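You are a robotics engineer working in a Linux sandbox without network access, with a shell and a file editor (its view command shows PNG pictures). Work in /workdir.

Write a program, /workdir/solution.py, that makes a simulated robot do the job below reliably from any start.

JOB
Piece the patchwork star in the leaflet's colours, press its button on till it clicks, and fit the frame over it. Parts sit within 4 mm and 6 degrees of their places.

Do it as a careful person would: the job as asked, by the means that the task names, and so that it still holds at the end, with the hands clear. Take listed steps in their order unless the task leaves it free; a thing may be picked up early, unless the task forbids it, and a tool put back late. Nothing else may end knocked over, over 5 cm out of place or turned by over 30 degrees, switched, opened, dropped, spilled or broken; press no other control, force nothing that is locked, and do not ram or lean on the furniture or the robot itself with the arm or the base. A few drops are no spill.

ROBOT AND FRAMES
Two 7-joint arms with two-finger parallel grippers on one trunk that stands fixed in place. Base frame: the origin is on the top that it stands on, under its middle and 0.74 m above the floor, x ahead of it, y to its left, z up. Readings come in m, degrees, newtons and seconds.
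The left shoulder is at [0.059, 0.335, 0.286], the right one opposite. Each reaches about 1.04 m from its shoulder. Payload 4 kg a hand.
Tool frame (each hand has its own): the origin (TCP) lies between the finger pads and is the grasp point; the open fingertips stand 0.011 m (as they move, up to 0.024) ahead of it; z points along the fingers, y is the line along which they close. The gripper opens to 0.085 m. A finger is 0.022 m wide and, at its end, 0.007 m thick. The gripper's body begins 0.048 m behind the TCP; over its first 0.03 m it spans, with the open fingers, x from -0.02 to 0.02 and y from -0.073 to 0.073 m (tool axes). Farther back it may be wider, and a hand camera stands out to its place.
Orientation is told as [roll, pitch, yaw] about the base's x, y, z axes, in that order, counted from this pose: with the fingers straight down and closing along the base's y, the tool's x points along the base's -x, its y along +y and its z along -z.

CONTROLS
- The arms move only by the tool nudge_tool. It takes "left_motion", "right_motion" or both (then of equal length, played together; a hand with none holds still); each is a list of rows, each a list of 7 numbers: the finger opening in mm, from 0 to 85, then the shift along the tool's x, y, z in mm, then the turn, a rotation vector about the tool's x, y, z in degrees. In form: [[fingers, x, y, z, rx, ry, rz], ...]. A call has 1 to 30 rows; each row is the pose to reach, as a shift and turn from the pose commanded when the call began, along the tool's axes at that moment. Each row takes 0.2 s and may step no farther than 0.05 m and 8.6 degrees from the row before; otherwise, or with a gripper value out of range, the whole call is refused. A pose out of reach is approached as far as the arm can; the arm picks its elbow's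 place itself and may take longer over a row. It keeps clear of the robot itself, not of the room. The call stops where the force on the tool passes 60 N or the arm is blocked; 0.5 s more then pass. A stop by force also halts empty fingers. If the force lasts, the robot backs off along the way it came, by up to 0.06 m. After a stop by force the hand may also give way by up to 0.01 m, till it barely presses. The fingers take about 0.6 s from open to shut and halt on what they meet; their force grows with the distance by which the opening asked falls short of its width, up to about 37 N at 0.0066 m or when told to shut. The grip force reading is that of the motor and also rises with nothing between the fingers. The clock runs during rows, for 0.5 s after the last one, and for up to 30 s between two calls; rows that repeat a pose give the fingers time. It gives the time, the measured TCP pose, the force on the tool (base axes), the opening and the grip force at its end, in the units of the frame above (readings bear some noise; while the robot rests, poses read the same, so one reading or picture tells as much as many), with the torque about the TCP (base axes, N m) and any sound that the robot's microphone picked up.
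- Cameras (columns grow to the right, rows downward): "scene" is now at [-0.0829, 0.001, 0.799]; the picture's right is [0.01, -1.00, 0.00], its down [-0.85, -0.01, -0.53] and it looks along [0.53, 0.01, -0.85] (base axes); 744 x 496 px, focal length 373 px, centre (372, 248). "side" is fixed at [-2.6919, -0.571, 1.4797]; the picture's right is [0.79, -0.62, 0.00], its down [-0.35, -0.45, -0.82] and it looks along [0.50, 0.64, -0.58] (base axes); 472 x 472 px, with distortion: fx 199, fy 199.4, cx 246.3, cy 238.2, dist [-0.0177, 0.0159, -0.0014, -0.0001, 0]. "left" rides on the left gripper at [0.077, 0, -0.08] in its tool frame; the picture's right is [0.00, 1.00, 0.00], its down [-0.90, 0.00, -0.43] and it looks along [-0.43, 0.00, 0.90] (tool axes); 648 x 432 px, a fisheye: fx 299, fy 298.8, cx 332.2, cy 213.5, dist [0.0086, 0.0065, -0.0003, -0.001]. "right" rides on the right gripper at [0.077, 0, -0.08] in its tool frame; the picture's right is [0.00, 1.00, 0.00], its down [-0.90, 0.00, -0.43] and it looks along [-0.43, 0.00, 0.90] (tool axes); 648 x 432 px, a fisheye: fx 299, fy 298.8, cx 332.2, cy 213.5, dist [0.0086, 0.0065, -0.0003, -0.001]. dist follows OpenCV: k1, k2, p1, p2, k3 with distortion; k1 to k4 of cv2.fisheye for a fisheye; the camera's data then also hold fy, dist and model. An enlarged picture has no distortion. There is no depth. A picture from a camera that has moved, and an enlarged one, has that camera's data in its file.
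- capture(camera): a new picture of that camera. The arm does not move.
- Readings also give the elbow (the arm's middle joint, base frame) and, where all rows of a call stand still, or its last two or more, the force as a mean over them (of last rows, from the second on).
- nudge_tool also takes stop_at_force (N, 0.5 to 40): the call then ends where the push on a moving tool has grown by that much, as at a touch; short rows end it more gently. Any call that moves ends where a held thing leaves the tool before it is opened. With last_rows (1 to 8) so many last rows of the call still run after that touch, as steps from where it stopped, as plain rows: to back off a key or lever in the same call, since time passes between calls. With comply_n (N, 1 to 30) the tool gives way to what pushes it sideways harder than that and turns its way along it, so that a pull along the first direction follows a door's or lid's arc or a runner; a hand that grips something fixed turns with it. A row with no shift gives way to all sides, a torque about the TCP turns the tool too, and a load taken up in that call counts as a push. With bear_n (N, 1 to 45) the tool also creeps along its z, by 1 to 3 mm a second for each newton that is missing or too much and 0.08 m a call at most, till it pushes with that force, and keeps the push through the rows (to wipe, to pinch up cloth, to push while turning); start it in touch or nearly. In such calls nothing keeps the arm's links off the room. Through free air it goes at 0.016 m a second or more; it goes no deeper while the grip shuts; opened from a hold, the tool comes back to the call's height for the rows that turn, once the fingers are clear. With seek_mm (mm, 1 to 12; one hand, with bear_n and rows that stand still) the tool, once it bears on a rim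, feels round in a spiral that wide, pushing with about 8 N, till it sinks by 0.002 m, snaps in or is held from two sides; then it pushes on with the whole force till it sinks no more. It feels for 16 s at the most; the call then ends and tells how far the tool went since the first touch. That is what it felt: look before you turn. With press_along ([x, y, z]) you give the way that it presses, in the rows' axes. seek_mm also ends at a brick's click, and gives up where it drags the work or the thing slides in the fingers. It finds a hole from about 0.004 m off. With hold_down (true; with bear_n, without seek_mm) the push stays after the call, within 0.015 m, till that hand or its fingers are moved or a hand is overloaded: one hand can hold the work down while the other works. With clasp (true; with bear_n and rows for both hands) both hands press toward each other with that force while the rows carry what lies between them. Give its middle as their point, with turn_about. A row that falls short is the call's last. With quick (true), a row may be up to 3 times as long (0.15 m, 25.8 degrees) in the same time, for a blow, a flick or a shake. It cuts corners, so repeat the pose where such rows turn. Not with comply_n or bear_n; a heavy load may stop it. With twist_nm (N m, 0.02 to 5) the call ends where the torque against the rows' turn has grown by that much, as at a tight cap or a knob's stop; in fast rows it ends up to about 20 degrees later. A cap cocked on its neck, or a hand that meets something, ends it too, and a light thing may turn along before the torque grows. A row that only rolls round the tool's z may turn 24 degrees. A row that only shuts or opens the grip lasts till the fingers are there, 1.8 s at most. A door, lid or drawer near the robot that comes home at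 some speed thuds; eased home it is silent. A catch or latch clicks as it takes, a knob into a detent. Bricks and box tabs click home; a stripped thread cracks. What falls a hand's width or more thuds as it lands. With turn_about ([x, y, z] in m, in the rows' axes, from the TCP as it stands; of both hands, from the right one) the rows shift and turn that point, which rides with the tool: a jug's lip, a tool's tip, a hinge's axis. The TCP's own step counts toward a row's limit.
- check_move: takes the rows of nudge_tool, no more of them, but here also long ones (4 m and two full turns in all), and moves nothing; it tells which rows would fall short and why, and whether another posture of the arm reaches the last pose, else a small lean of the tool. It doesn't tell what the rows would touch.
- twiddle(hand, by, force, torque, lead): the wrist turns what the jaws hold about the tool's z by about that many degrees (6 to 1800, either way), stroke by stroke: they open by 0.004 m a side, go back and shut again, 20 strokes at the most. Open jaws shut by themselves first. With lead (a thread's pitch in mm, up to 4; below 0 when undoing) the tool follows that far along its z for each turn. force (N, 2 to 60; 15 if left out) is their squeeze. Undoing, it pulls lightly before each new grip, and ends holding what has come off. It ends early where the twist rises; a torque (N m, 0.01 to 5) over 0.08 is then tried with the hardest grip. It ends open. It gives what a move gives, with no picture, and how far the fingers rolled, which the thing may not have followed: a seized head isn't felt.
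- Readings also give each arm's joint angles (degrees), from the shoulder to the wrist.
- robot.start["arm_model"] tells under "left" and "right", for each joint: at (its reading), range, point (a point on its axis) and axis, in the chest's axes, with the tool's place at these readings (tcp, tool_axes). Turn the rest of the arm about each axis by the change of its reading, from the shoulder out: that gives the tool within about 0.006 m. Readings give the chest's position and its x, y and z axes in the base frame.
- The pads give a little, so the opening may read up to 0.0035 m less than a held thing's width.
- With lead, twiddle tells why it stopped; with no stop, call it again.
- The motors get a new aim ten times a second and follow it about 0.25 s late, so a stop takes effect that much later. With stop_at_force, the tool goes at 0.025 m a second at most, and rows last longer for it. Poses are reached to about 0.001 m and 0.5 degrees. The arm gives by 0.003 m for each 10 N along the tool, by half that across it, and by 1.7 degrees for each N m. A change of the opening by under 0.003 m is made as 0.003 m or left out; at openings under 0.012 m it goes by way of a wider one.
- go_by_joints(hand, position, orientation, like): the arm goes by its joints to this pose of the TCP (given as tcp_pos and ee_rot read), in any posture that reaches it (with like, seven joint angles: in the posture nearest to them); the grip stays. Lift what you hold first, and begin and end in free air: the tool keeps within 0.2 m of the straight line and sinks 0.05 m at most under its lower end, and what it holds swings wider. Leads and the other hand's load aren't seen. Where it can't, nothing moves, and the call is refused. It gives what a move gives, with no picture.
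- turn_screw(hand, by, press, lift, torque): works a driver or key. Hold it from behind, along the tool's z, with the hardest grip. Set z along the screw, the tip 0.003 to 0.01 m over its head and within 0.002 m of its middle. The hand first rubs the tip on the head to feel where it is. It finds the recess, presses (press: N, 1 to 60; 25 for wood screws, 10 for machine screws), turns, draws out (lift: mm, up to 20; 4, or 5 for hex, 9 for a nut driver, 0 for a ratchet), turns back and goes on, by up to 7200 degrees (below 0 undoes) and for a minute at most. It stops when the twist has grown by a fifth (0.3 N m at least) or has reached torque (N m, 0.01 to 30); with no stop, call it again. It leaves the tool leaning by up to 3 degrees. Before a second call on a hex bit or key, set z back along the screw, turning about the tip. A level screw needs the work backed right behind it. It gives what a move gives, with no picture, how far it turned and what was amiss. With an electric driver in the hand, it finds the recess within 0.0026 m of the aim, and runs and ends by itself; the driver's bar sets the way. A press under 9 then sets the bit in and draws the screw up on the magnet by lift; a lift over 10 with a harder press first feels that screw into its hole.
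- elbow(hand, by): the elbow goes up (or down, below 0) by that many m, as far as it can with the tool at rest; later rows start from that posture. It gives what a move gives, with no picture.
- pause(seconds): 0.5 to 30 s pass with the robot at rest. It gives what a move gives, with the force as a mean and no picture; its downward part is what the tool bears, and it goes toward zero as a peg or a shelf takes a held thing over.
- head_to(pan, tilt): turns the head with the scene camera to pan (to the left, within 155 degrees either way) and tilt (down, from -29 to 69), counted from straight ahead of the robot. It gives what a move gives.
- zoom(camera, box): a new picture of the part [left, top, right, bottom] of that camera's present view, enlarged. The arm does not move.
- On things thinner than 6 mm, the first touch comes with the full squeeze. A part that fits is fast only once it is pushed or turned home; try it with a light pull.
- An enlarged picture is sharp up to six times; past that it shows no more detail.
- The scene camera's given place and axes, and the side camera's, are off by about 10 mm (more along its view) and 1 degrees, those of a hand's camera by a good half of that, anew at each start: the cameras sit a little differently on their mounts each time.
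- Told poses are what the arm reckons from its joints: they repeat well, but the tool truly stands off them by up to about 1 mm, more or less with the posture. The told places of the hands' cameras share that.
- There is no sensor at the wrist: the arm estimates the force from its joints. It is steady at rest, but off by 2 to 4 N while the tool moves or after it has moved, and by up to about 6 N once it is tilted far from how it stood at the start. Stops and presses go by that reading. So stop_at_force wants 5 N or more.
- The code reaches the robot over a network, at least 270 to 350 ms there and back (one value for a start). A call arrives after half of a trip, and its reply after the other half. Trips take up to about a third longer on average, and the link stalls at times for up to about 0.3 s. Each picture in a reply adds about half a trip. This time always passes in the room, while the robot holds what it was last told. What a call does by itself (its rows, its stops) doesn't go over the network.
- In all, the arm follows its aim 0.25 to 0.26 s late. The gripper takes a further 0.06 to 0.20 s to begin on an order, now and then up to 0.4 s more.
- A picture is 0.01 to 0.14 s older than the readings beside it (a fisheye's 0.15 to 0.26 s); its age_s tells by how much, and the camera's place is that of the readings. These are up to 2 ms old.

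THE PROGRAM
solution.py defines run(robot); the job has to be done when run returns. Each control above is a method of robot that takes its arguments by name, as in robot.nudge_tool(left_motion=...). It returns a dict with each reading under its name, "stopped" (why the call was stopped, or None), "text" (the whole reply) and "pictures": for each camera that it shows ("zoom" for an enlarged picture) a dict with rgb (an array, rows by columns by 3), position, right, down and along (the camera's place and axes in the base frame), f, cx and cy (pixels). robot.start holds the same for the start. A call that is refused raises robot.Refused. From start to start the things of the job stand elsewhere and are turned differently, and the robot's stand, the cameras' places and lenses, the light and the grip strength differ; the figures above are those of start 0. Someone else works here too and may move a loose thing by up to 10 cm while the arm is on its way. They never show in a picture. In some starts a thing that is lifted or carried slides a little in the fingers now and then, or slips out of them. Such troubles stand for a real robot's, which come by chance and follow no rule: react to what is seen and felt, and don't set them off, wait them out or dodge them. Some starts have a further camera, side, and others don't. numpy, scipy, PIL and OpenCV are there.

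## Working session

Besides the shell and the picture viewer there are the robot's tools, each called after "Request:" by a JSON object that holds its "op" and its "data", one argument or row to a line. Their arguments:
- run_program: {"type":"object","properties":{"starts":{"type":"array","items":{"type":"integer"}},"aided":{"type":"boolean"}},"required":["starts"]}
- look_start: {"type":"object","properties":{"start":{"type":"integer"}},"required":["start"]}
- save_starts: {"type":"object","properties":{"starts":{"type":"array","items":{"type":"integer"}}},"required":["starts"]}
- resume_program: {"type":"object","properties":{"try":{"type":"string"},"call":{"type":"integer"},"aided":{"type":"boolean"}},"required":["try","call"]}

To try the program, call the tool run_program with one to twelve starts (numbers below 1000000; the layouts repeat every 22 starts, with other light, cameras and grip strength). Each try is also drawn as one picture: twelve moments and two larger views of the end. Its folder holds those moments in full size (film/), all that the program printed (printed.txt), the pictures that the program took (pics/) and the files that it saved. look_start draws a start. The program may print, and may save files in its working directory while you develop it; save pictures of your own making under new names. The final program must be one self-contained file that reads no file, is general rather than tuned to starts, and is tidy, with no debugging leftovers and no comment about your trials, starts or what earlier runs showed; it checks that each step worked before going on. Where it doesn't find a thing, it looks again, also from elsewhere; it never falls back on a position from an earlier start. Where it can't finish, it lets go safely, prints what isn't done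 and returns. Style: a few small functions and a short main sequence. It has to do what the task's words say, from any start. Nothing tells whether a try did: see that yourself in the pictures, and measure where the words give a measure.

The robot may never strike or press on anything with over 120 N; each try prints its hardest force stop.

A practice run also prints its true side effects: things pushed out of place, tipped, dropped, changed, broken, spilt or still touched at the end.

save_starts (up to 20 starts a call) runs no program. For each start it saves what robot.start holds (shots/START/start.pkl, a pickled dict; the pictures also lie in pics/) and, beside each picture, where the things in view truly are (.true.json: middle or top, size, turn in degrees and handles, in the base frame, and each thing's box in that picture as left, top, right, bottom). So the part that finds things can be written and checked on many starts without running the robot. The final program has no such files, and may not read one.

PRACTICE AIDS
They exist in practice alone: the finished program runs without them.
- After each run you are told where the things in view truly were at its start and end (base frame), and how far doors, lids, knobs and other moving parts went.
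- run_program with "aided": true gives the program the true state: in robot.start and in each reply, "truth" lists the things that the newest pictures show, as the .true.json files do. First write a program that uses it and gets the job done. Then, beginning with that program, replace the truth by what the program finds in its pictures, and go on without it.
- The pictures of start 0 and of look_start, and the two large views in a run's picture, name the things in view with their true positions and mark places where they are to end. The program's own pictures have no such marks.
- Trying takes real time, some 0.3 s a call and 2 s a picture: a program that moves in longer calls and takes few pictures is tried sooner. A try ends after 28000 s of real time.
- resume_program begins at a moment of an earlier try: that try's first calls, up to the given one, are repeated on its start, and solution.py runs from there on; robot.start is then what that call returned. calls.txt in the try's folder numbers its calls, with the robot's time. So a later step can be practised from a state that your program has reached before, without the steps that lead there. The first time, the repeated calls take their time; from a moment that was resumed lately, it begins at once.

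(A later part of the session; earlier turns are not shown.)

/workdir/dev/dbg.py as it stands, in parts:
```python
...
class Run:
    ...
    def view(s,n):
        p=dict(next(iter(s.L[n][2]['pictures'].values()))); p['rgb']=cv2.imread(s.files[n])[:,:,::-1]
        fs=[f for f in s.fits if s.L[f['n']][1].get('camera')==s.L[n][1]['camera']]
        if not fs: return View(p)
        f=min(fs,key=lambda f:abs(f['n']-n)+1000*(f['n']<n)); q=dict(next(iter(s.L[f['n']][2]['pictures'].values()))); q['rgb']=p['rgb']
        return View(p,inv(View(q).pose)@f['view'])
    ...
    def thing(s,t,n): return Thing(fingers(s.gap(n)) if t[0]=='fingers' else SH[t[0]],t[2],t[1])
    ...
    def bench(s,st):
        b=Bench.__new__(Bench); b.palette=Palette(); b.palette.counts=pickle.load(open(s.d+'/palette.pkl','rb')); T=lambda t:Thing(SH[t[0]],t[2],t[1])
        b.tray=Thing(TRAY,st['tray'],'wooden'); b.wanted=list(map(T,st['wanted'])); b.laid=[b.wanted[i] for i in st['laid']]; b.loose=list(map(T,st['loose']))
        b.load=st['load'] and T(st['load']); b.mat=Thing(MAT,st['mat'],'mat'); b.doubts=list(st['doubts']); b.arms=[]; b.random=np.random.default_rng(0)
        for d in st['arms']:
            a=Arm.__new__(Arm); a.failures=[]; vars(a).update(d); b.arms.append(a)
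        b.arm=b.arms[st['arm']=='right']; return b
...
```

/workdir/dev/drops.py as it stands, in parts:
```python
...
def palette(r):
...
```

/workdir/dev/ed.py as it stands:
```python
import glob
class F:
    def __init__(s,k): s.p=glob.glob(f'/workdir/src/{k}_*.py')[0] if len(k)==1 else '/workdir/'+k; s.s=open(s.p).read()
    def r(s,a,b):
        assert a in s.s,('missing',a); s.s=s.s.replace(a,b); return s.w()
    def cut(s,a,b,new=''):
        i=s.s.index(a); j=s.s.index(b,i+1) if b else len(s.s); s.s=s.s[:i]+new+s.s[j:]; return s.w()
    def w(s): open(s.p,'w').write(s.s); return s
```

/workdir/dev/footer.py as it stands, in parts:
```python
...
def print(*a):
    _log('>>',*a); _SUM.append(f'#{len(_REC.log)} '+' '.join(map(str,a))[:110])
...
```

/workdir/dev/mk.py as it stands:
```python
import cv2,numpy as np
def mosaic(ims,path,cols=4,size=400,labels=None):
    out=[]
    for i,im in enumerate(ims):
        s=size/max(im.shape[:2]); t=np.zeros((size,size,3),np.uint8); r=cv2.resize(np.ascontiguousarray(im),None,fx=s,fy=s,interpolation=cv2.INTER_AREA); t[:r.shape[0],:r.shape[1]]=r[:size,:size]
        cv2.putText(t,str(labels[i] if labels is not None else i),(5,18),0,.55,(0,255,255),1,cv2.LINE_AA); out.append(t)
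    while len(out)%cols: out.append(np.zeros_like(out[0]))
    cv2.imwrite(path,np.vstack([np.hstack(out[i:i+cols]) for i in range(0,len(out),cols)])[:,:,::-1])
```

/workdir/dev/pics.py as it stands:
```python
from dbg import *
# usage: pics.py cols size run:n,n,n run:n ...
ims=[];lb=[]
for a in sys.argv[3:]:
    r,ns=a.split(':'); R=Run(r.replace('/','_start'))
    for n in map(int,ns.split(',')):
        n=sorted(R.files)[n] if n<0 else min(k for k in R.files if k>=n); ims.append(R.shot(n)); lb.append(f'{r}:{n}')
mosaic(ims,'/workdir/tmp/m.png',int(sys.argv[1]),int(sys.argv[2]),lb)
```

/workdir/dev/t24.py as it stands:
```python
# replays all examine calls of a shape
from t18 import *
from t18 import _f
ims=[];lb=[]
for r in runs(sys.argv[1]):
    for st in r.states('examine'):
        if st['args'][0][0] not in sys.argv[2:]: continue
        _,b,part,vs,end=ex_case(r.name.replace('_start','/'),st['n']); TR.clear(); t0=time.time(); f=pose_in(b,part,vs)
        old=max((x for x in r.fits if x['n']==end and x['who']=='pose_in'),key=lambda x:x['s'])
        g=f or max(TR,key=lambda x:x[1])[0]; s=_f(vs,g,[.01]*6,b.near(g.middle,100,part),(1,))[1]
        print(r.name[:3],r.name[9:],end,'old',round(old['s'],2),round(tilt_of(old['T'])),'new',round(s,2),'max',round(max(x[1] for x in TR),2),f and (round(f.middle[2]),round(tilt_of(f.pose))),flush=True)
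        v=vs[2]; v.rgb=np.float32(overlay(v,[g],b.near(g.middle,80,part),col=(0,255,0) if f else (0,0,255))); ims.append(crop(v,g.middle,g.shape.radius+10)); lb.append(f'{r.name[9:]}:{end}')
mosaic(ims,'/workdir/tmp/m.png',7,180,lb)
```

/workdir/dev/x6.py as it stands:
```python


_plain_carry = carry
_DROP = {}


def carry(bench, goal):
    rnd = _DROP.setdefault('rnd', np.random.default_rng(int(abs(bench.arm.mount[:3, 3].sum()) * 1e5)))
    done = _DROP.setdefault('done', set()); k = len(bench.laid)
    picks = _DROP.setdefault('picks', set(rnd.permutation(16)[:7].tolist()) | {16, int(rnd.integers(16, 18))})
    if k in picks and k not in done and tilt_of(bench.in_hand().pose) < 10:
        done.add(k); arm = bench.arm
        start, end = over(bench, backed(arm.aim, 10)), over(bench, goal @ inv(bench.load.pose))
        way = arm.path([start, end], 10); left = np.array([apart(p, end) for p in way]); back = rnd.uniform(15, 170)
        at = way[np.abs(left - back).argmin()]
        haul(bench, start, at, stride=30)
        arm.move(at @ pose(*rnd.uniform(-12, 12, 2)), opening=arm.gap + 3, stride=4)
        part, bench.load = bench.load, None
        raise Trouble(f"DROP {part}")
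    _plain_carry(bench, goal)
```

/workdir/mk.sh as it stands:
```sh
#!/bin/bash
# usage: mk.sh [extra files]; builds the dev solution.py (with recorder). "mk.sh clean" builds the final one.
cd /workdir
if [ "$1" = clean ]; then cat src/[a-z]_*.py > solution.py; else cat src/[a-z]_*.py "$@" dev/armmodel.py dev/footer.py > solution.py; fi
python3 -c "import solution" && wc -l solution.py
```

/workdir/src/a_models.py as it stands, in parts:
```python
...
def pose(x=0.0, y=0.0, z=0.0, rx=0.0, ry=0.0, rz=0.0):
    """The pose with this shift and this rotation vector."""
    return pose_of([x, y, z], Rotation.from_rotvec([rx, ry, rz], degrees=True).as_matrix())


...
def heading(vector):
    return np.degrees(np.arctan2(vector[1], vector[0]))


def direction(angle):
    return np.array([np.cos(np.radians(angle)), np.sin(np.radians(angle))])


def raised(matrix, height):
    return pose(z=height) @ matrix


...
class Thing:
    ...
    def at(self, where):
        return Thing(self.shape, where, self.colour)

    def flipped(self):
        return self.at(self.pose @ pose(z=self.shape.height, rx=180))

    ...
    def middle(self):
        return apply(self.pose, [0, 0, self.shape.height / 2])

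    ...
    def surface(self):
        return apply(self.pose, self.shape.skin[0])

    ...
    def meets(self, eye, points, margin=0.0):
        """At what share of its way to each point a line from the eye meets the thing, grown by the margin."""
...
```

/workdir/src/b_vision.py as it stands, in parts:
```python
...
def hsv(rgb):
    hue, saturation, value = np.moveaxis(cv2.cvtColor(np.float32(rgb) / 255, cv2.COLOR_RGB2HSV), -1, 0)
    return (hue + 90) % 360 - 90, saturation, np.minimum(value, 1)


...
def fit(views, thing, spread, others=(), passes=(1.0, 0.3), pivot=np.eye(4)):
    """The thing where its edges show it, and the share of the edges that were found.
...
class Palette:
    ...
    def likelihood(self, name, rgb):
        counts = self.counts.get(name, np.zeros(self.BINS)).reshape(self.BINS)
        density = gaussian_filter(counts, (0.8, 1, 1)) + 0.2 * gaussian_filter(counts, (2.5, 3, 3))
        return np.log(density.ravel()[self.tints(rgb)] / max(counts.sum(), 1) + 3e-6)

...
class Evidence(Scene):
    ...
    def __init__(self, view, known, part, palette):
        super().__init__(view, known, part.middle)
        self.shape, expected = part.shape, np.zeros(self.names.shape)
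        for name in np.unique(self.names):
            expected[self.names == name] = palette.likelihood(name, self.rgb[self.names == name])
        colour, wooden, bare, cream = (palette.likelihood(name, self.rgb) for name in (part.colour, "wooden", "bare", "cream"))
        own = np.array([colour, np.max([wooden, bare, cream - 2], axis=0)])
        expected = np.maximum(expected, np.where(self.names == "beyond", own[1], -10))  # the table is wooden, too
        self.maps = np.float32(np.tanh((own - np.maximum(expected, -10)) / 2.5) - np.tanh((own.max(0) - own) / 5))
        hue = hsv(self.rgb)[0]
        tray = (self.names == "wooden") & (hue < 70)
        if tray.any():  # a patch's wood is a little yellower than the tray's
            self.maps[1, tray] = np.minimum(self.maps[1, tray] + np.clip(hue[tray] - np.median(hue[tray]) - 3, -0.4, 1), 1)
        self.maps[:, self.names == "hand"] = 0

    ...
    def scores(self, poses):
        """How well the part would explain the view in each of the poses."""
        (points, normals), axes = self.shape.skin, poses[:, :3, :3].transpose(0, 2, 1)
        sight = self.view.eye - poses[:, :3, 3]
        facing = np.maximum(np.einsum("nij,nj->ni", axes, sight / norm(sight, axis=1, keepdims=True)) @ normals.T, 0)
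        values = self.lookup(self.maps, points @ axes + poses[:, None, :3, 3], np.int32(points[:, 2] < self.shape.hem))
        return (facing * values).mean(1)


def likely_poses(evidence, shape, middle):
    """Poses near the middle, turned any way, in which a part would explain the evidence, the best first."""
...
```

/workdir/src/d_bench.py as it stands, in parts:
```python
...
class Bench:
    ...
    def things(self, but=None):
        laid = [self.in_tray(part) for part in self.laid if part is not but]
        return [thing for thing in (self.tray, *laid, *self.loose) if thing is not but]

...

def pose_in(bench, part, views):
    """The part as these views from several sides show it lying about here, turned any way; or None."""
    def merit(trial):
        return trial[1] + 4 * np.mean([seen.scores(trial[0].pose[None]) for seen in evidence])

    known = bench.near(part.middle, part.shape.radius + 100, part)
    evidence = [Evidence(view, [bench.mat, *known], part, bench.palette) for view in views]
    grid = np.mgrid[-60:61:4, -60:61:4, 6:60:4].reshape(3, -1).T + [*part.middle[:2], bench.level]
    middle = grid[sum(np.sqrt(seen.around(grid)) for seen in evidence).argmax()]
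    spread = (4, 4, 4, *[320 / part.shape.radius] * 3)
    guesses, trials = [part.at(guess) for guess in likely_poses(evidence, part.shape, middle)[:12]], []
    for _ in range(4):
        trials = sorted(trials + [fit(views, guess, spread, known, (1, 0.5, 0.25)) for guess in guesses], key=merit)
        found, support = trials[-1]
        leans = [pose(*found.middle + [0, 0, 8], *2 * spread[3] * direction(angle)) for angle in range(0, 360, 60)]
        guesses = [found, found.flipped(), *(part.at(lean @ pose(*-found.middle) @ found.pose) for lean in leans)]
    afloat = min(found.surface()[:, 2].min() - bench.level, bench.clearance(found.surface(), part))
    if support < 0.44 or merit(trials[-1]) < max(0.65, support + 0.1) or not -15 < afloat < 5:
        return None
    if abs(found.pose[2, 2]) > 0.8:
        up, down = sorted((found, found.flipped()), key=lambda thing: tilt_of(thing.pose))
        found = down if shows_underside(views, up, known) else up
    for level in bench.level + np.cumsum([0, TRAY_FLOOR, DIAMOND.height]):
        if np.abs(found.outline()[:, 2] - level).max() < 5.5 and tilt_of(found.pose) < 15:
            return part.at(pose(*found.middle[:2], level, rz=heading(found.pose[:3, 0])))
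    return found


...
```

View /workdir/tmp/m.png

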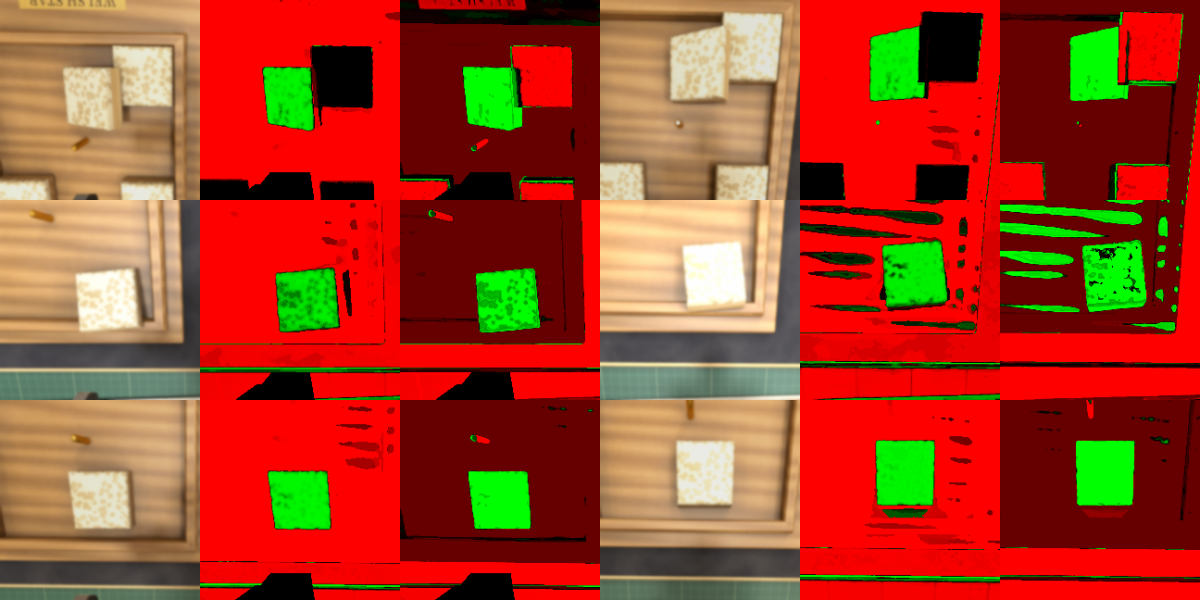

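```bash
cd /workdir/dev && python3 - <<'E'
from ed import F
F('b').cut('''        self.shape, expected = part.shape, np.zeros(self.names.shape)''','''        self.maps[:, self.names == "hand"] = 0''','''        self.shape, self.distance, expected = part.shape, norm(part.middle - view.eye), np.zeros(self.names.shape)
        for name in np.unique(self.names):
            expected[self.names == name] = palette.likelihood(name, self.rgb[self.names == name])
        wooden, bare, cream = (palette.likelihood(name, self.rgb) for name in ("wooden", "bare", "cream"))
        own = np.array([palette.likelihood(part.colour, self.rgb), np.max([wooden, bare, cream - 2], axis=0)])
        expected = np.maximum(expected, np.where(self.names == "beyond", own[1], -10))  # the table is wooden, too
        maps, hue = np.tanh((own - np.maximum(expected, -10)) / 2.5), hsv(self.rgb)[0]
        tray = (self.names == "wooden") & (hue < 70)
        if tray.any():  # a patch's wood is a little yellower than the tray's
            maps[1, tray] += np.clip(hue[tray] - np.median(hue[tray]) - 3, -0.4, 1)
        self.maps = np.float32(np.minimum(maps, 1) - np.tanh((own.max(0) - own) / 5))
''').r('''        return (facing * values).mean(1)
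''','''        return (facing * values).mean(1) * (self.distance / norm(sight, axis=1)) ** 2
''')
E
cd ..; ./py t24.py '031_start5[57]' square
```

```text
031 55 55 old 0.5 171 new 0.52 max 0.61 (32, 0)
031 55 87 old 0.58 172 new 0.55 max 0.67 (32, 0)
031 55 123 old 0.84 0 new 0.73 max 0.84 (20, 0)
031 55 196 old 0.75 37 new 0.76 max 0.75 (31, 37)
031 55 240 old 0.5 151 new 0.72 max 0.72 (41, 29)
031 55 251 old 0.48 153 new 0.71 max 0.73 (41, 29)
031 55 260 old 0.48 174 new 0.65 max 0.67 (41, 29)
031 55 294 old 0.69 5 new 0.59 max 0.68 (20, 0)
031 55 329 old 0.69 3 new 0.66 max 0.69 (20, 0)
031 57 55 old 0.48 175 new 0.59 max 0.61 (36, 19)
031 57 66 old 0.45 178 new 0.59 max 0.6 (36, 19)
031 57 100 old 0.63 4 new 0.58 max 0.63 (17, 0)
```

```bash
cd /workdir/dev && cp ../src/d_bench.py ../tmp/d_leans.py && python3 - <<'E'
from ed import F
F('d').r('''    for _ in range(4):
        trials = sorted''','''    for _ in range(3):
        trials = sorted''').cut('''        found, support = trials[-1]
''','''    afloat =''','''        guesses = [trials[-1][0], *(thing.flipped() for thing, _ in trials[-3:])]
    found, support = trials[-1]
''')
E
cd ..; (./py t24.py '030*' square triangle diamond button frame > tmp/r30.txt 2>&1 &) ; timeout 570 ./py t24.py '031*' square triangle diamond button frame > tmp/r31.txt 2>&1; wc -l tmp/r3?.txt; cat tmp/r3?.txt | tr -d '(),' | awk '{d=$6-$12; if(d<0)d=-d; if($11=="None"||d>12||$10<$5-0.05) print}'
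```

```text
  73 tmp/r30.txt
  68 tmp/r31.txt
 141 total
030 48 113 old 0.68 0 new 0.55 max 0.69 19 180
030 50 68 old 0.62 30 new 0.5 max 0.62 29 150
030 50 152 old 0.59 180 new 0.64 max 0.66 31 0
030 50 592 old 0.6 174 new 0.64 max 0.63 16 0
030 51 158 old 0.58 171 new 0.61 max 0.64 31 0
030 51 502 old 0.0 84 new 0.16 max 0.16 None
030 51 534 old 0.0 131 new 0.0 max 0.0 None
030 51 580 old 0.85 177 new 0.71 max 0.72 None
030 51 619 old 0.32 86 new 0.55 max 0.55 None
030 52 55 old 0.52 174 new 0.46 max 0.46 33 161
030 63 108 old 0.72 1 new 0.62 max 0.72 19 179
030 63 229 old 0.11 167 new 0.12 max 0.12 None
030 63 268 old 0.0 150 new 0.1 max 0.11 None
030 63 275 old 0.25 128 new 0.25 max 0.25 None
030 63 314 old 0.24 104 new 0.4 max 0.4 None
030 63 346 old 0.31 173 new 0.25 max 0.31 None
030 63 353 old 0.12 161 new 0.14 max 0.14 None
030 63 378 old 0.29 166 new 0.3 max 0.3 None
031 51 55 old 0.65 179 new 0.71 max 0.71 44 1
031 53 57 old 0.53 165 new 0.61 max 0.63 38 15
031 54 104 old 0.59 31 new 0.58 max 0.61 30 149
031 54 160 old 0.51 179 new 0.42 max 0.55 31 0
031 55 55 old 0.5 171 new 0.52 max 0.61 32 0
031 55 87 old 0.58 172 new 0.55 max 0.67 32 0
031 55 240 old 0.5 151 new 0.72 max 0.72 41 29
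031 55 251 old 0.48 153 new 0.71 max 0.73 41 29
031 55 260 old 0.48 174 new 0.66 max 0.66 41 29
031 56 55 old 0.53 179 new 0.54 max 0.57 30 0
031 57 55 old 0.48 175 new 0.59 max 0.59 36 19
031 57 66 old 0.45 178 new 0.59 max 0.6 36 19
031 57 579 old 0.5 0 new 0.49 max 0.5 None
031 63 68 old 0.62 3 new 0.53 max 0.63 19 177
```

```bash
cd /workdir/dev && python3 - <<'E'
from ed import F
F('d').r('''    for _ in range(3):
        trials = sorted''','''    for _ in range(4):
        trials = sorted''').cut('''        guesses = [trials[-1][0], *(thing''','''    afloat =''','''        found, support = trials[-1]
        guesses = [part.at(thing.pose @ pose(*scatter * bench.random.normal(0, spread)))
                   for thing in (found, found.flipped()) for scatter in (0, 0.7, 1)]
''')
E
cd ..; ./py t24.py '030_start52' square; ./py t24.py '031_start5[457]' square button; ./mk.sh dev/x6.py
```

```text
030 52 55 old 0.52 174 new 0.48 max 0.48 (31, 171)
031 54 104 old 0.59 31 new 0.58 max 0.61 (30, 149)
031 54 160 old 0.51 179 new 0.43 max 0.55 (31, 0)
031 54 560 old 0.64 0 new 0.53 max 0.69 (28, 0)
031 55 55 old 0.5 171 new 0.5 max 0.61 (32, 0)
031 55 87 old 0.58 172 new 0.55 max 0.67 (32, 0)
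031 55 123 old 0.84 0 new 0.73 max 0.84 (20, 0)
031 55 196 old 0.75 37 new 0.76 max 0.75 (31, 37)
031 55 240 old 0.5 151 new 0.72 max 0.72 (41, 29)
031 55 251 old 0.48 153 new 0.71 max 0.73 (41, 29)
031 55 260 old 0.48 174 new 0.66 max 0.66 (41, 29)
031 55 294 old 0.69 5 new 0.59 max 0.68 (20, 0)
031 55 329 old 0.69 3 new 0.66 max 0.69 (20, 0)
031 55 788 old 0.52 180 new 0.56 max 0.53 (16, 179)
031 57 55 old 0.48 175 new 0.59 max 0.6 (36, 19)
031 57 66 old 0.45 178 new 0.59 max 0.6 (36, 19)
031 57 100 old 0.63 4 new 0.58 max 0.63 (17, 0)
031 57 579 old 0.5 0 new 0.44 max 0.51 (46, 0)
1528 solution.py
```

Request:
{"op": "run_program", "data": {
  "starts": [53,58,60,61,62,64,65,68]
}}

```text
start 53: the program ran to its end; ended at 1879 s after 866 calls; force stops 0; side effects: none; picture: runs/032_start53/film.png
truly, at the start (base frame, m): cream square patch middle [0.127, -0.12, 0.019], turned 45.0 degrees; cream square patch middle [0.184, -0.064, 0.019], turned 45.0 degrees; cream square patch middle [0.24, -0.007, 0.019], turned 45.0 degrees; cream square patch middle [0.297, 0.049, 0.019], turned 45.0 degrees; pink triangle patch middle [0.715, 0.104, 0.019], turned 45.0 degrees; pink triangle patch middle [0.763, 0.152, 0.019], turned 45.0 degrees; pink triangle patch middle [0.811, 0.2, 0.019], turned 45.0 degrees; pink triangle patch middle [0.859, 0.248, 0.019], turned 45.0 degrees; red diamond patch middle [0.35, -0.227, 0.019], turned 135.0 degrees; blue diamond patch middle [0.209, -0.187, 0.019], turned 135.0 degrees; orange diamond patch middle [0.361, -0.035, 0.019], turned 135.0 degrees; green diamond patch middle [0.401, -0.176, 0.019], turned 135.0 degrees; red diamond patch middle [0.31, -0.086, 0.019], turned 135.0 degrees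; blue diamond patch middle [0.452, -0.125, 0.019], turned 135.0 degrees; orange diamond patch middle [0.299, -0.278, 0.019], turned 135.0 degrees; green diamond patch middle [0.26, -0.136, 0.019], turned 135.0 degrees
truly, at the end (base frame, m): cream square patch middle [0.564, 0.089, 0.031], turned 134.0 degrees; cream square patch middle [0.479, 0.003, 0.031], turned 44.0 degrees; cream square patch middle [0.393, 0.089, 0.031], turned 45.0 degrees; cream square patch middle [0.478, 0.174, 0.031], turned 45.0 degrees; pink triangle patch middle [0.527, 0.137, 0.031], turned 45.0 degrees; pink triangle patch middle [0.431, 0.137, 0.031], turned 135.0 degrees; pink triangle patch middle [0.43, 0.04, 0.031], turned -135.0 degrees; pink triangle patch middle [0.527, 0.04, 0.031], turned -46.0 degrees; red diamond patch middle [0.461, 0.047, 0.031], turned -113.0 degrees; blue diamond patch middle [0.496, 0.046, 0.031], turned 112.0 degrees; orange diamond patch middle [0.436, 0.107, 0.031], turned 157.0 degrees; green diamond patch middle [0.435, 0.072, 0.031], turned -156.0 degrees; red diamond patch middle [0.496, 0.131, 0.031], turned -113.0 degrees; blue diamond patch middle [0.461, 0.131, 0.031], turned 112.0 degrees; orange diamond patch middle [0.521, 0.07, 0.031], turned 156.0 degrees; green diamond patch middle [0.521, 0.107, 0.031], turned -158.0 degrees
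#55 the cream square has slipped out
#187 the fingers have missed the pink triangle
#510 the fingers have missed the green diamond
#586 the red diamond has slipped out
#611 the red diamond has slipped out
#655 the fingers have missed the red diamond {'let_go': 14, 'slide': 19, 'hunt': 10, 'examine': 10, 'unhem': 6, 'turn_over': 1} | real 1999 cpu 354

start 58: the program ran to its end; ended at 1241 s after 579 calls; force stops 0; side effects: none; picture: runs/032_start58/film.png
truly, at the start (base frame, m): cream square patch middle [0.127, -0.12, 0.019], turned 45.0 degrees; cream square patch middle [0.184, -0.064, 0.019], turned 45.0 degrees; cream square patch middle [0.24, -0.007, 0.019], turned 45.0 degrees; cream square patch middle [0.297, 0.049, 0.019], turned 45.0 degrees; pink triangle patch middle [0.715, 0.104, 0.019], turned 45.0 degrees; pink triangle patch middle [0.763, 0.152, 0.019], turned 45.0 degrees; pink triangle patch middle [0.811, 0.2, 0.019], turned 45.0 degrees; pink triangle patch middle [0.859, 0.248, 0.019], turned 45.0 degrees; red diamond patch middle [0.35, -0.227, 0.019], turned 135.0 degrees; blue diamond patch middle [0.209, -0.187, 0.019], turned 135.0 degrees; orange diamond patch middle [0.361, -0.035, 0.019], turned 135.0 degrees; green diamond patch middle [0.401, -0.176, 0.019], turned 135.0 degrees; red diamond patch middle [0.31, -0.086, 0.019], turned 135.0 degrees; blue diamond patch middle [0.452, -0.125, 0.019], turned 135.0 degrees; orange diamond patch middle [0.299, -0.278, 0.019], turned 135.0 degrees; green diamond patch middle [0.26, -0.136, 0.019], turned 135.0 degrees
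truly, at the end (base frame, m): cream square patch middle [0.563, 0.087, 0.031], turned 135.0 degrees; cream square patch middle [0.478, 0.003, 0.031], turned 44.0 degrees; cream square patch middle [0.392, 0.089, 0.031], turned 45.0 degrees; cream square patch middle [0.477, 0.174, 0.031], turned 45.0 degrees; pink triangle patch middle [0.526, 0.136, 0.031], turned 45.0 degrees; pink triangle patch middle [0.43, 0.135, 0.031], turned 135.0 degrees; pink triangle patch middle [0.429, 0.04, 0.031], turned -135.0 degrees; pink triangle patch middle [0.526, 0.04, 0.031], turned -45.0 degrees; red diamond patch middle [0.46, 0.045, 0.031], turned 68.0 degrees; blue diamond patch middle [0.496, 0.045, 0.031], turned 113.0 degrees; orange diamond patch middle [0.436, 0.105, 0.031], turned 158.0 degrees; green diamond patch middle [0.434, 0.07, 0.031], turned -159.0 degrees; red diamond patch middle [0.496, 0.131, 0.031], turned -112.0 degrees; blue diamond patch middle [0.46, 0.131, 0.031], turned 113.0 degrees; orange diamond patch middle [0.52, 0.07, 0.031], turned 157.0 degrees; green diamond patch middle [0.521, 0.104, 0.031], turned -157.0 degrees
#78 the cream square has slipped out {'let_go': 9, 'examine': 7, 'hunt': 6, 'slide': 1} | real 1392 cpu 261

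start 60: the program ran to its end; ended at 1408 s after 654 calls; force stops 1, the hardest at 75 N; side effects: none; picture: runs/032_start60/film.png
truly, at the start (base frame, m): cream square patch middle [0.127, -0.12, 0.019], turned 45.0 degrees; cream square patch middle [0.184, -0.064, 0.019], turned 45.0 degrees; cream square patch middle [0.24, -0.007, 0.019], turned 45.0 degrees; cream square patch middle [0.297, 0.049, 0.019], turned 45.0 degrees; pink triangle patch middle [0.715, 0.104, 0.019], turned 45.0 degrees; pink triangle patch middle [0.763, 0.152, 0.019], turned 45.0 degrees; pink triangle patch middle [0.811, 0.2, 0.019], turned 45.0 degrees; pink triangle patch middle [0.859, 0.248, 0.019], turned 45.0 degrees; red diamond patch middle [0.35, -0.227, 0.019], turned 135.0 degrees; blue diamond patch middle [0.209, -0.187, 0.019], turned 135.0 degrees; orange diamond patch middle [0.361, -0.035, 0.019], turned 135.0 degrees; green diamond patch middle [0.401, -0.176, 0.019], turned 135.0 degrees; red diamond patch middle [0.31, -0.086, 0.019], turned 135.0 degrees; blue diamond patch middle [0.452, -0.125, 0.019], turned 135.0 degrees; orange diamond patch middle [0.299, -0.278, 0.019], turned 135.0 degrees; green diamond patch middle [0.26, -0.136, 0.019], turned 135.0 degrees
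truly, at the end (base frame, m): cream square patch middle [0.56, 0.082, 0.031], turned 133.0 degrees; cream square patch middle [0.472, -0.002, 0.031], turned 43.0 degrees; cream square patch middle [0.39, 0.088, 0.031], turned 43.0 degrees; cream square patch middle [0.476, 0.17, 0.031], turned 43.0 degrees; pink triangle patch middle [0.524, 0.131, 0.031], turned 44.0 degrees; pink triangle patch middle [0.428, 0.134, 0.031], turned 133.0 degrees; pink triangle patch middle [0.425, 0.039, 0.031], turned -137.0 degrees; pink triangle patch middle [0.52, 0.037, 0.031], turned -47.0 degrees; red diamond patch middle [0.455, 0.044, 0.031], turned -114.0 degrees; blue diamond patch middle [0.491, 0.041, 0.031], turned 110.0 degrees; orange diamond patch middle [0.433, 0.104, 0.031], turned 156.0 degrees; green diamond patch middle [0.432, 0.069, 0.031], turned -159.0 degrees; red diamond patch middle [0.493, 0.127, 0.031], turned -114.0 degrees; blue diamond patch middle [0.458, 0.128, 0.031], turned -69.0 degrees; orange diamond patch middle [0.516, 0.067, 0.031], turned 157.0 degrees; green diamond patch middle [0.517, 0.102, 0.031], turned -159.0 degrees
#146 the fingers have missed the pink triangle {'slide': 5, 'let_go': 9, 'hunt': 5, 'examine': 5, 'turn_over': 2} | real 1472 cpu 224

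start 61: the program ran to its end; ended at 574 s after 242 calls; force stops 0; side effects: none; picture: runs/032_start61/film.png
truly, at the start (base frame, m): cream square patch middle [0.127, -0.12, 0.019], turned 45.0 degrees; cream square patch middle [0.184, -0.064, 0.019], turned 45.0 degrees; cream square patch middle [0.24, -0.007, 0.019], turned 45.0 degrees; cream square patch middle [0.297, 0.049, 0.019], turned 45.0 degrees; pink triangle patch middle [0.715, 0.104, 0.019], turned 45.0 degrees; pink triangle patch middle [0.763, 0.152, 0.019], turned 45.0 degrees; pink triangle patch middle [0.811, 0.2, 0.019], turned 45.0 degrees; pink triangle patch middle [0.859, 0.248, 0.019], turned 45.0 degrees; red diamond patch middle [0.35, -0.227, 0.019], turned 135.0 degrees; blue diamond patch middle [0.209, -0.187, 0.019], turned 135.0 degrees; orange diamond patch middle [0.361, -0.035, 0.019], turned 135.0 degrees; green diamond patch middle [0.401, -0.176, 0.019], turned 135.0 degrees; red diamond patch middle [0.31, -0.086, 0.019], turned 135.0 degrees; blue diamond patch middle [0.452, -0.125, 0.019], turned 135.0 degrees; orange diamond patch middle [0.299, -0.278, 0.019], turned 135.0 degrees; green diamond patch middle [0.26, -0.136, 0.019], turned 135.0 degrees
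truly, at the end (base frame, m): cream square patch middle [0.127, -0.12, 0.019], turned 45.0 degrees; cream square patch middle [0.184, -0.064, 0.019], turned 45.0 degrees; cream square patch middle [0.24, -0.007, 0.019], turned 45.0 degrees; cream square patch middle [0.447, 0.118, 0.046], turned 44.0 degrees; pink triangle patch middle [0.715, 0.104, 0.019], turned 45.0 degrees; pink triangle patch middle [0.763, 0.152, 0.019], turned 45.0 degrees; pink triangle patch middle [0.811, 0.2, 0.019], turned 45.0 degrees; pink triangle patch middle [0.859, 0.248, 0.019], turned 45.0 degrees; red diamond patch middle [0.35, -0.227, 0.019], turned 135.0 degrees; blue diamond patch middle [0.209, -0.187, 0.019], turned 135.0 degrees; orange diamond patch middle [0.361, -0.035, 0.019], turned 135.0 degrees; green diamond patch middle [0.401, -0.176, 0.019], turned 135.0 degrees; red diamond patch middle [0.31, -0.086, 0.019], turned 135.0 degrees; blue diamond patch middle [0.452, -0.125, 0.019], turned 135.0 degrees; orange diamond patch middle [0.299, -0.278, 0.019], turned 135.0 degrees; green diamond patch middle [0.26, -0.136, 0.019], turned 135.0 degrees
#80 one cream square is not to be seen
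#119 one cream square is not to be seen
#158 one cream square is not to be seen
#197 one cream square is not to be seen
#236 one cream square is not to be seen
#242 Not done: cream square, cream square, cream square, cream square, pink triangle, pink triangle, pink triangle, {'hunt': 6, 'examine': 16, 'let_go': 6} | real 777 cpu 222

start 62: the program ran to its end; ended at 1417 s after 666 calls; force stops 0; side effects: none; picture: runs/032_start62/film.png
truly, at the start (base frame, m): cream square patch middle [0.127, -0.12, 0.019], turned 45.0 degrees; cream square patch middle [0.184, -0.064, 0.019], turned 45.0 degrees; cream square patch middle [0.24, -0.007, 0.019], turned 45.0 degrees; cream square patch middle [0.297, 0.049, 0.019], turned 45.0 degrees; pink triangle patch middle [0.715, 0.104, 0.019], turned 45.0 degrees; pink triangle patch middle [0.763, 0.152, 0.019], turned 45.0 degrees; pink triangle patch middle [0.811, 0.2, 0.019], turned 45.0 degrees; pink triangle patch middle [0.859, 0.248, 0.019], turned 45.0 degrees; red diamond patch middle [0.35, -0.227, 0.019], turned 135.0 degrees; blue diamond patch middle [0.209, -0.187, 0.019], turned 135.0 degrees; orange diamond patch middle [0.361, -0.035, 0.019], turned 135.0 degrees; green diamond patch middle [0.401, -0.176, 0.019], turned 135.0 degrees; red diamond patch middle [0.31, -0.086, 0.019], turned 135.0 degrees; blue diamond patch middle [0.452, -0.125, 0.019], turned 135.0 degrees; orange diamond patch middle [0.299, -0.278, 0.019], turned 135.0 degrees; green diamond patch middle [0.26, -0.136, 0.019], turned 135.0 degrees
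truly, at the end (base frame, m): cream square patch middle [0.563, 0.087, 0.031], turned 135.0 degrees; cream square patch middle [0.477, 0.002, 0.031], turned 45.0 degrees; cream square patch middle [0.392, 0.088, 0.031], turned 45.0 degrees; cream square patch middle [0.477, 0.174, 0.031], turned 45.0 degrees; pink triangle patch middle [0.525, 0.136, 0.031], turned 46.0 degrees; pink triangle patch middle [0.429, 0.137, 0.031], turned 135.0 degrees; pink triangle patch middle [0.43, 0.039, 0.031], turned -135.0 degrees; pink triangle patch middle [0.526, 0.04, 0.031], turned -45.0 degrees; red diamond patch middle [0.46, 0.045, 0.031], turned 68.0 degrees; blue diamond patch middle [0.495, 0.044, 0.031], turned 113.0 degrees; orange diamond patch middle [0.436, 0.105, 0.031], turned 157.0 degrees; green diamond patch middle [0.435, 0.071, 0.031], turned -158.0 degrees; red diamond patch middle [0.495, 0.132, 0.031], turned -114.0 degrees; blue diamond patch middle [0.46, 0.131, 0.031], turned 112.0 degrees; orange diamond patch middle [0.52, 0.07, 0.031], turned 157.0 degrees; green diamond patch middle [0.52, 0.106, 0.031], turned -159.0 degrees
#215 the pink triangle has slipped out {'let_go': 9, 'hunt': 9, 'examine': 9, 'slide': 5, 'turn_over': 2} | real 1560 cpu 266

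start 64: the program ran to its end; ended at 1934 s after 892 calls; force stops 0; side effects: none; picture: runs/032_start64/film.png
truly, at the start (base frame, m): cream square patch middle [0.127, -0.12, 0.019], turned 45.0 degrees; cream square patch middle [0.184, -0.064, 0.019], turned 45.0 degrees; cream square patch middle [0.24, -0.007, 0.019], turned 45.0 degrees; cream square patch middle [0.297, 0.049, 0.019], turned 45.0 degrees; pink triangle patch middle [0.715, 0.104, 0.019], turned 45.0 degrees; pink triangle patch middle [0.763, 0.152, 0.019], turned 45.0 degrees; pink triangle patch middle [0.811, 0.2, 0.019], turned 45.0 degrees; pink triangle patch middle [0.859, 0.248, 0.019], turned 45.0 degrees; red diamond patch middle [0.35, -0.227, 0.019], turned 135.0 degrees; blue diamond patch middle [0.209, -0.187, 0.019], turned 135.0 degrees; orange diamond patch middle [0.361, -0.035, 0.019], turned 135.0 degrees; green diamond patch middle [0.401, -0.176, 0.019], turned 135.0 degrees; red diamond patch middle [0.31, -0.086, 0.019], turned 135.0 degrees; blue diamond patch middle [0.452, -0.125, 0.019], turned 135.0 degrees; orange diamond patch middle [0.299, -0.278, 0.019], turned 135.0 degrees; green diamond patch middle [0.26, -0.136, 0.019], turned 135.0 degrees
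truly, at the end (base frame, m): cream square patch middle [0.564, 0.088, 0.031], turned 135.0 degrees; cream square patch middle [0.478, 0.003, 0.031], turned 45.0 degrees; cream square patch middle [0.392, 0.088, 0.031], turned 45.0 degrees; cream square patch middle [0.477, 0.174, 0.031], turned 45.0 degrees; pink triangle patch middle [0.525, 0.135, 0.031], turned 45.0 degrees; pink triangle patch middle [0.429, 0.136, 0.031], turned 135.0 degrees; pink triangle patch middle [0.43, 0.04, 0.031], turned -135.0 degrees; pink triangle patch middle [0.526, 0.041, 0.031], turned -45.0 degrees; red diamond patch middle [0.46, 0.045, 0.031], turned -112.0 degrees; blue diamond patch middle [0.495, 0.046, 0.031], turned 113.0 degrees; orange diamond patch middle [0.435, 0.106, 0.031], turned 157.0 degrees; green diamond patch middle [0.434, 0.071, 0.031], turned -158.0 degrees; red diamond patch middle [0.496, 0.132, 0.031], turned -112.0 degrees; blue diamond patch middle [0.46, 0.131, 0.031], turned 114.0 degrees; orange diamond patch middle [0.52, 0.07, 0.031], turned 158.0 degrees; green diamond patch middle [0.519, 0.105, 0.031], turned -157.0 degrees
#316 the fingers have missed the pink triangle
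#374 the fingers have missed the pink triangle
#429 the fingers have missed the pink triangle
#492 the pink triangle is not where it should be {'let_go': 12, 'hunt': 14, 'examine': 16, 'slide': 9, 'unhem': 1, 'turn_over': 3} | real 2053 cpu 383

start 65: the program ran to its end; ended at 1391 s after 686 calls; force stops 0; side effects: none; picture: runs/032_start65/film.png
truly, at the start (base frame, m): cream square patch middle [0.127, -0.12, 0.019], turned 45.0 degrees; cream square patch middle [0.184, -0.064, 0.019], turned 45.0 degrees; cream square patch middle [0.24, -0.007, 0.019], turned 45.0 degrees; cream square patch middle [0.297, 0.049, 0.019], turned 45.0 degrees; pink triangle patch middle [0.715, 0.104, 0.019], turned 45.0 degrees; pink triangle patch middle [0.763, 0.152, 0.019], turned 45.0 degrees; pink triangle patch middle [0.811, 0.2, 0.019], turned 45.0 degrees; pink triangle patch middle [0.859, 0.248, 0.019], turned 45.0 degrees; red diamond patch middle [0.35, -0.227, 0.019], turned 135.0 degrees; blue diamond patch middle [0.209, -0.187, 0.019], turned 135.0 degrees; orange diamond patch middle [0.361, -0.035, 0.019], turned 135.0 degrees; green diamond patch middle [0.401, -0.176, 0.019], turned 135.0 degrees; red diamond patch middle [0.31, -0.086, 0.019], turned 135.0 degrees; blue diamond patch middle [0.452, -0.125, 0.019], turned 135.0 degrees; orange diamond patch middle [0.299, -0.278, 0.019], turned 135.0 degrees; green diamond patch middle [0.26, -0.136, 0.019], turned 135.0 degrees
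truly, at the end (base frame, m): cream square patch middle [0.563, 0.087, 0.031], turned 134.0 degrees; cream square patch middle [0.477, 0.004, 0.031], turned 45.0 degrees; cream square patch middle [0.392, 0.089, 0.031], turned 45.0 degrees; cream square patch middle [0.477, 0.174, 0.031], turned 46.0 degrees; pink triangle patch middle [0.526, 0.137, 0.031], turned 46.0 degrees; pink triangle patch middle [0.429, 0.137, 0.031], turned 135.0 degrees; pink triangle patch middle [0.428, 0.041, 0.031], turned -136.0 degrees; pink triangle patch middle [0.526, 0.041, 0.031], turned -45.0 degrees; red diamond patch middle [0.459, 0.046, 0.031], turned 67.0 degrees; blue diamond patch middle [0.496, 0.046, 0.031], turned 113.0 degrees; orange diamond patch middle [0.435, 0.107, 0.031], turned 158.0 degrees; green diamond patch middle [0.434, 0.071, 0.031], turned -157.0 degrees; red diamond patch middle [0.495, 0.13, 0.031], turned -112.0 degrees; blue diamond patch middle [0.459, 0.131, 0.031], turned 113.0 degrees; orange diamond patch middle [0.52, 0.071, 0.031], turned 157.0 degrees; green diamond patch middle [0.521, 0.106, 0.031], turned -156.0 degrees
#619 one brass button is not to be seen {'let_go': 9, 'hunt': 8, 'examine': 12, 'unhem': 2, 'slide': 8, 'turn_over': 1} | real 1562 cpu 289

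start 68: the program ran to its end; ended at 1238 s after 616 calls; force stops 0; side effects: none; picture: runs/032_start68/film.png
truly, at the start (base frame, m): cream square patch middle [0.425, -0.345, 0.019], turned 90.0 degrees; cream square patch middle [0.425, -0.265, 0.019], turned 90.0 degrees; cream square patch middle [0.425, -0.185, 0.019], turned 90.0 degrees; cream square patch middle [0.425, -0.105, 0.019], turned 90.0 degrees; pink triangle patch middle [0.682, 0.229, 0.019], turned 90.0 degrees; pink triangle patch middle [0.682, 0.297, 0.019], turned 90.0 degrees; pink triangle patch middle [0.682, 0.365, 0.019], turned 90.0 degrees; pink triangle patch middle [0.682, 0.433, 0.019], turned 90.0 degrees; red diamond patch middle [0.658, -0.263, 0.019], turned 180.0 degrees; blue diamond patch middle [0.53, -0.335, 0.019], turned 180.0 degrees; orange diamond patch middle [0.53, -0.119, 0.019], turned 180.0 degrees; green diamond patch middle [0.658, -0.191, 0.019], turned 180.0 degrees; red diamond patch middle [0.53, -0.191, 0.019], turned 180.0 degrees; blue diamond patch middle [0.658, -0.119, 0.019], turned 180.0 degrees; orange diamond patch middle [0.658, -0.335, 0.019], turned 180.0 degrees; green diamond patch middle [0.53, -0.263, 0.019], turned 180.0 degrees
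truly, at the end (base frame, m): cream square patch middle [0.586, 0.11, 0.031], turned 90.0 degrees; cream square patch middle [0.586, -0.011, 0.031], turned 90.0 degrees; cream square patch middle [0.464, -0.011, 0.031], turned 90.0 degrees; cream square patch middle [0.465, 0.111, 0.031], turned 90.0 degrees; pink triangle patch middle [0.526, 0.118, 0.031], turned 90.0 degrees; pink triangle patch middle [0.458, 0.05, 0.031], turned 180.0 degrees; pink triangle patch middle [0.525, -0.019, 0.031], turned -90.0 degrees; pink triangle patch middle [0.594, 0.051, 0.031], turned 0.0 degrees; red diamond patch middle [0.543, 0.007, 0.031], turned -69.0 degrees; blue diamond patch middle [0.568, 0.032, 0.031], turned 157.0 degrees; orange diamond patch middle [0.483, 0.033, 0.031], turned -158.0 degrees; green diamond patch middle [0.508, 0.008, 0.031], turned -111.0 degrees; red diamond patch middle [0.509, 0.092, 0.031], turned 112.0 degrees; blue diamond patch middle [0.482, 0.068, 0.031], turned 157.0 degrees; orange diamond patch middle [0.568, 0.067, 0.031], turned -158.0 degrees; green diamond patch middle [0.544, 0.091, 0.031], turned -113.0 degrees
 {'let_go': 8, 'hunt': 5, 'examine': 5, 'slide': 6, 'turn_over': 1} | real 1288 cpu 210
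```

```bash
cd /workdir; ./show 032/61 | grep "pose_in" | cut -c1-100 | head -8; ./show 032/60 | grep -i -B4 -A1 "passed\|60 N\|blocked" | cut -c1-230 | head -20; ./py t18.py 032/61:47,58,66
```

```text
#32 fit pose_in pink triangle s=0.63 [859.0 249.0 7.6] yaw 45.2 tilt 0.6 d [-3.9 -1.3 -1.4 2.2 -9.3 
#66 fit pose_in cream square s=0.38 [440.2 125.6 59.6] yaw 155.2 tilt 96.1 d [-1.1 0.4 3.7 -0.5 7.9 
#73 fit pose_in cream square s=0.39 [441.0 124.6 58.8] yaw -135.2 tilt 91.3 d [-1.6 3.5 4.3 -6.7 0.8
#80 fit pose_in cream square s=0.44 [436.8 120.7 87.4] yaw 42.3 tilt 89.0 d [1.2 -0.9 -1.8 -3.4 -6.9
#105 fit pose_in cream square s=0.47 [439.8 125.4 45.9] yaw -117.2 tilt 89.4 d [-2.8 1.3 -1.8 4.4 4.
#112 fit pose_in cream square s=0.39 [440.6 124.3 58.7] yaw -135.7 tilt 92.2 d [-1.6 2.2 4.5 -6.2 1.
#119 fit pose_in cream square s=0.27 [686.4 -37.1 -5.8] yaw -19.3 tilt 108.7 d [1.0 2.3 -3.3 -2.0 5.
#144 fit pose_in cream square s=0.38 [439.5 125.7 51.3] yaw -26.1 tilt 92.1 d [-3.6 -1.1 2.9 -2.0 -6
#142 t304.3 l n8 g40 [606.0 141.3 94.6] [0.1 -16.1 -179.8] F [1.7 -1.6 2.2] gap 40.5 OFF [-0.4 0.3 -0.1][-0.1 0.1 0.2]
#143 fit measure pink triangle s=0.80 [600.0 140.7 9.1] yaw 89.9 tilt 0.0 d [-0.3 -1.4 0.0 0.0 0.0 -0.1]
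#144 t307.1 l n3 g40 [603.5 141.1 67.3] [0.1 -8.1 -179.9] F [1.5 -1.4 1.8] gap 40.5 OFF [-0.4 0.4 0.3][-0.1 0.1 0.2]
#145 t309.4 l n7 g40 [604.0 141.1 46.8] [0.1 -8.2 -179.9] F [1.4 -2.2 1.1] gap 40.5 OFF [0.1 0.4 -0.2][-0.1 0.2 0.2]
#146 t311.6 l n2 g26 [605.3 142.5 47.8] [0.4 -8.2 -180.0] F [2.0 0.1 0.6] gap 22.8 stops so far: 1, the hardest at 75 N stopped in row 2 (left hand): the force on the tool passed its limit at 75 N (the readings are from  OFF [0.0 
>> Trouble: the fingers have missed the pink triangle
032/61 66 cream square None best s 0.36 [447. 118.  56.] 9
032/61 66 cream square None best s 0.36 [447. 118.  56.] 9
032/61 73 cream square None best s 0.49 [447. 118.  44.] 9
```

View /workdir/tmp/m.png

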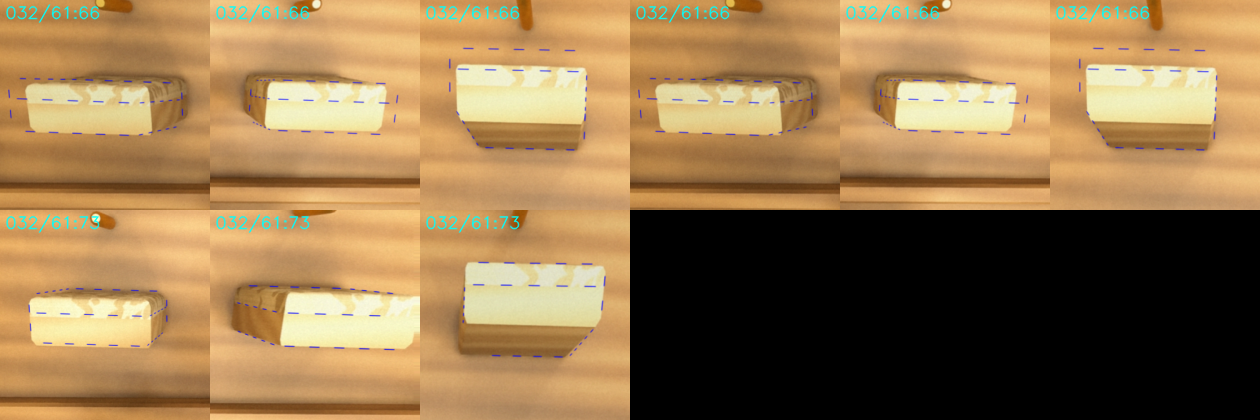

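```bash
cd /workdir/dev && python3 - <<'E'
from ed import F
F('d').r('''def pose_in(bench, part, views):''','''def settled(bench, part):
    """The part laid on its lowest face, on what lies beneath its middle."""
    faces = [(0, 0, 1), (0, 0, -1), *((*direction(angle), 0) for angle, _ in part.shape.sides)] @ part.pose[:3, :3].T
    down, sky = faces[faces[:, 2].argmin()], np.r_[part.middle[:2], bench.level + 100]
    turn = np.degrees(np.arcsin(norm(down[:2]))) * direction(heading(down) + 90)
    turned = part.at(pose(*part.middle, *turn) @ pose(*-part.middle) @ part.pose)
    depth = min(100, *(thing.meets(sky, [sky - [0, 0, 1]])[0] for thing in bench.things() if thing not in bench.loose))
    return part.at(raised(turned.pose, sky[2] - depth - turned.surface()[:, 2].min()))


def pose_in(bench, part, views):''').cut('''    guesses, trials = [part.at(guess)''','''    afloat =''','''    guesses, trials = [part.at(guess) for guess in likely_poses(evidence, part.shape, middle)[:12]], []
    for _ in range(3):
        guesses += [settled(bench, guess) for guess in guesses[::2]]
        trials = sorted(trials + [fit(views, guess, spread, known, (1, 0.5, 0.25)) for guess in guesses], key=merit)
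        found, support = trials[-1]
        guesses = [part.at(thing.pose @ pose(*scatter * bench.random.normal(0, spread)))
                   for thing in (found, found.flipped()) for scatter in (0, 1)]
''')
E
cd ..; timeout 500 ./py t24.py 032_start61 square; grep -A3 "^#146" runs/032_start60/log.txt | head -1 | cut -c1-100; ./py - <<'E'
from dbg import *
r=Run('032_start60'); print([l for l in r.L[146][2]['text'].split('\n') if 'stop' in l or 'left_' in l]); print([n for n in r.files if 140<n<175])
E
./py pics.py 3 420 032/60:143,154,158
```

```text
032 61 66 old 0.38 96 new 0.46 max 0.46 None
032 61 73 old 0.39 91 new 0.48 max 0.48 None
032 61 80 old 0.44 90 new 0.53 max 0.54 None
032 61 105 old 0.47 89 new 0.48 max 0.48 None
032 61 112 old 0.39 92 new 0.47 max 0.47 None
032 61 119 old 0.27 109 new 0.28 max 0.27 None
032 61 144 old 0.38 92 new 0.44 max 0.44 (46, 91)
032 61 151 old 0.29 87 new 0.29 max 0.28 None
032 61 158 old 0.47 94 new 0.35 max 0.45 None
032 61 183 old 0.5 90 new 0.51 max 0.51 None
032 61 190 old 0.51 120 new 0.55 max 0.54 None
032 61 197 old 0.28 87 new 0.27 max 0.28 None
032 61 222 old 0.4 96 new 0.5 max 0.49 None
032 61 229 old 0.45 90 new 0.44 max 0.45 None
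032 61 236 old 0.0 177 new 0.3 max 0.3 None
#146 t311.6 l n2 g26 [605.3 142.5 47.8] [0.4 -8.2 -180.0] F [2.0 0.1 0.6] gap 22.8 q [13 56 -7 65 3 
['left_tcp_pos: [0.6053, 0.1425, 0.0478]', 'left_ee_rot: [0.4, -8.2, -180.0]', 'left_force: [2.0, 0.1, 0.6]', 'left_mean force: [1.1, -1.65, 5.19]', 'left_moment: [0.03, 0.16, -0.06]', 'left_finger_gap: 0.0228', 'left_grasp_force: 0.2', 'left_joint angles: [13.9, 56.7, -7.4, 65.1, 3.5, 66.1, -20.1]', 'left_elbow: [0.402, 0.2511, 0.517]', 'stops so far: 1, the hardest at 75 N', 'stopped in row 2 (left hand): the force on the tool passed its limit at 75 N (the readings are from after the stop); the commanded pose is now the measured one']
[141, 143, 154, 156, 158, 160, 162, 164, 165, 171, 172, 174]
```

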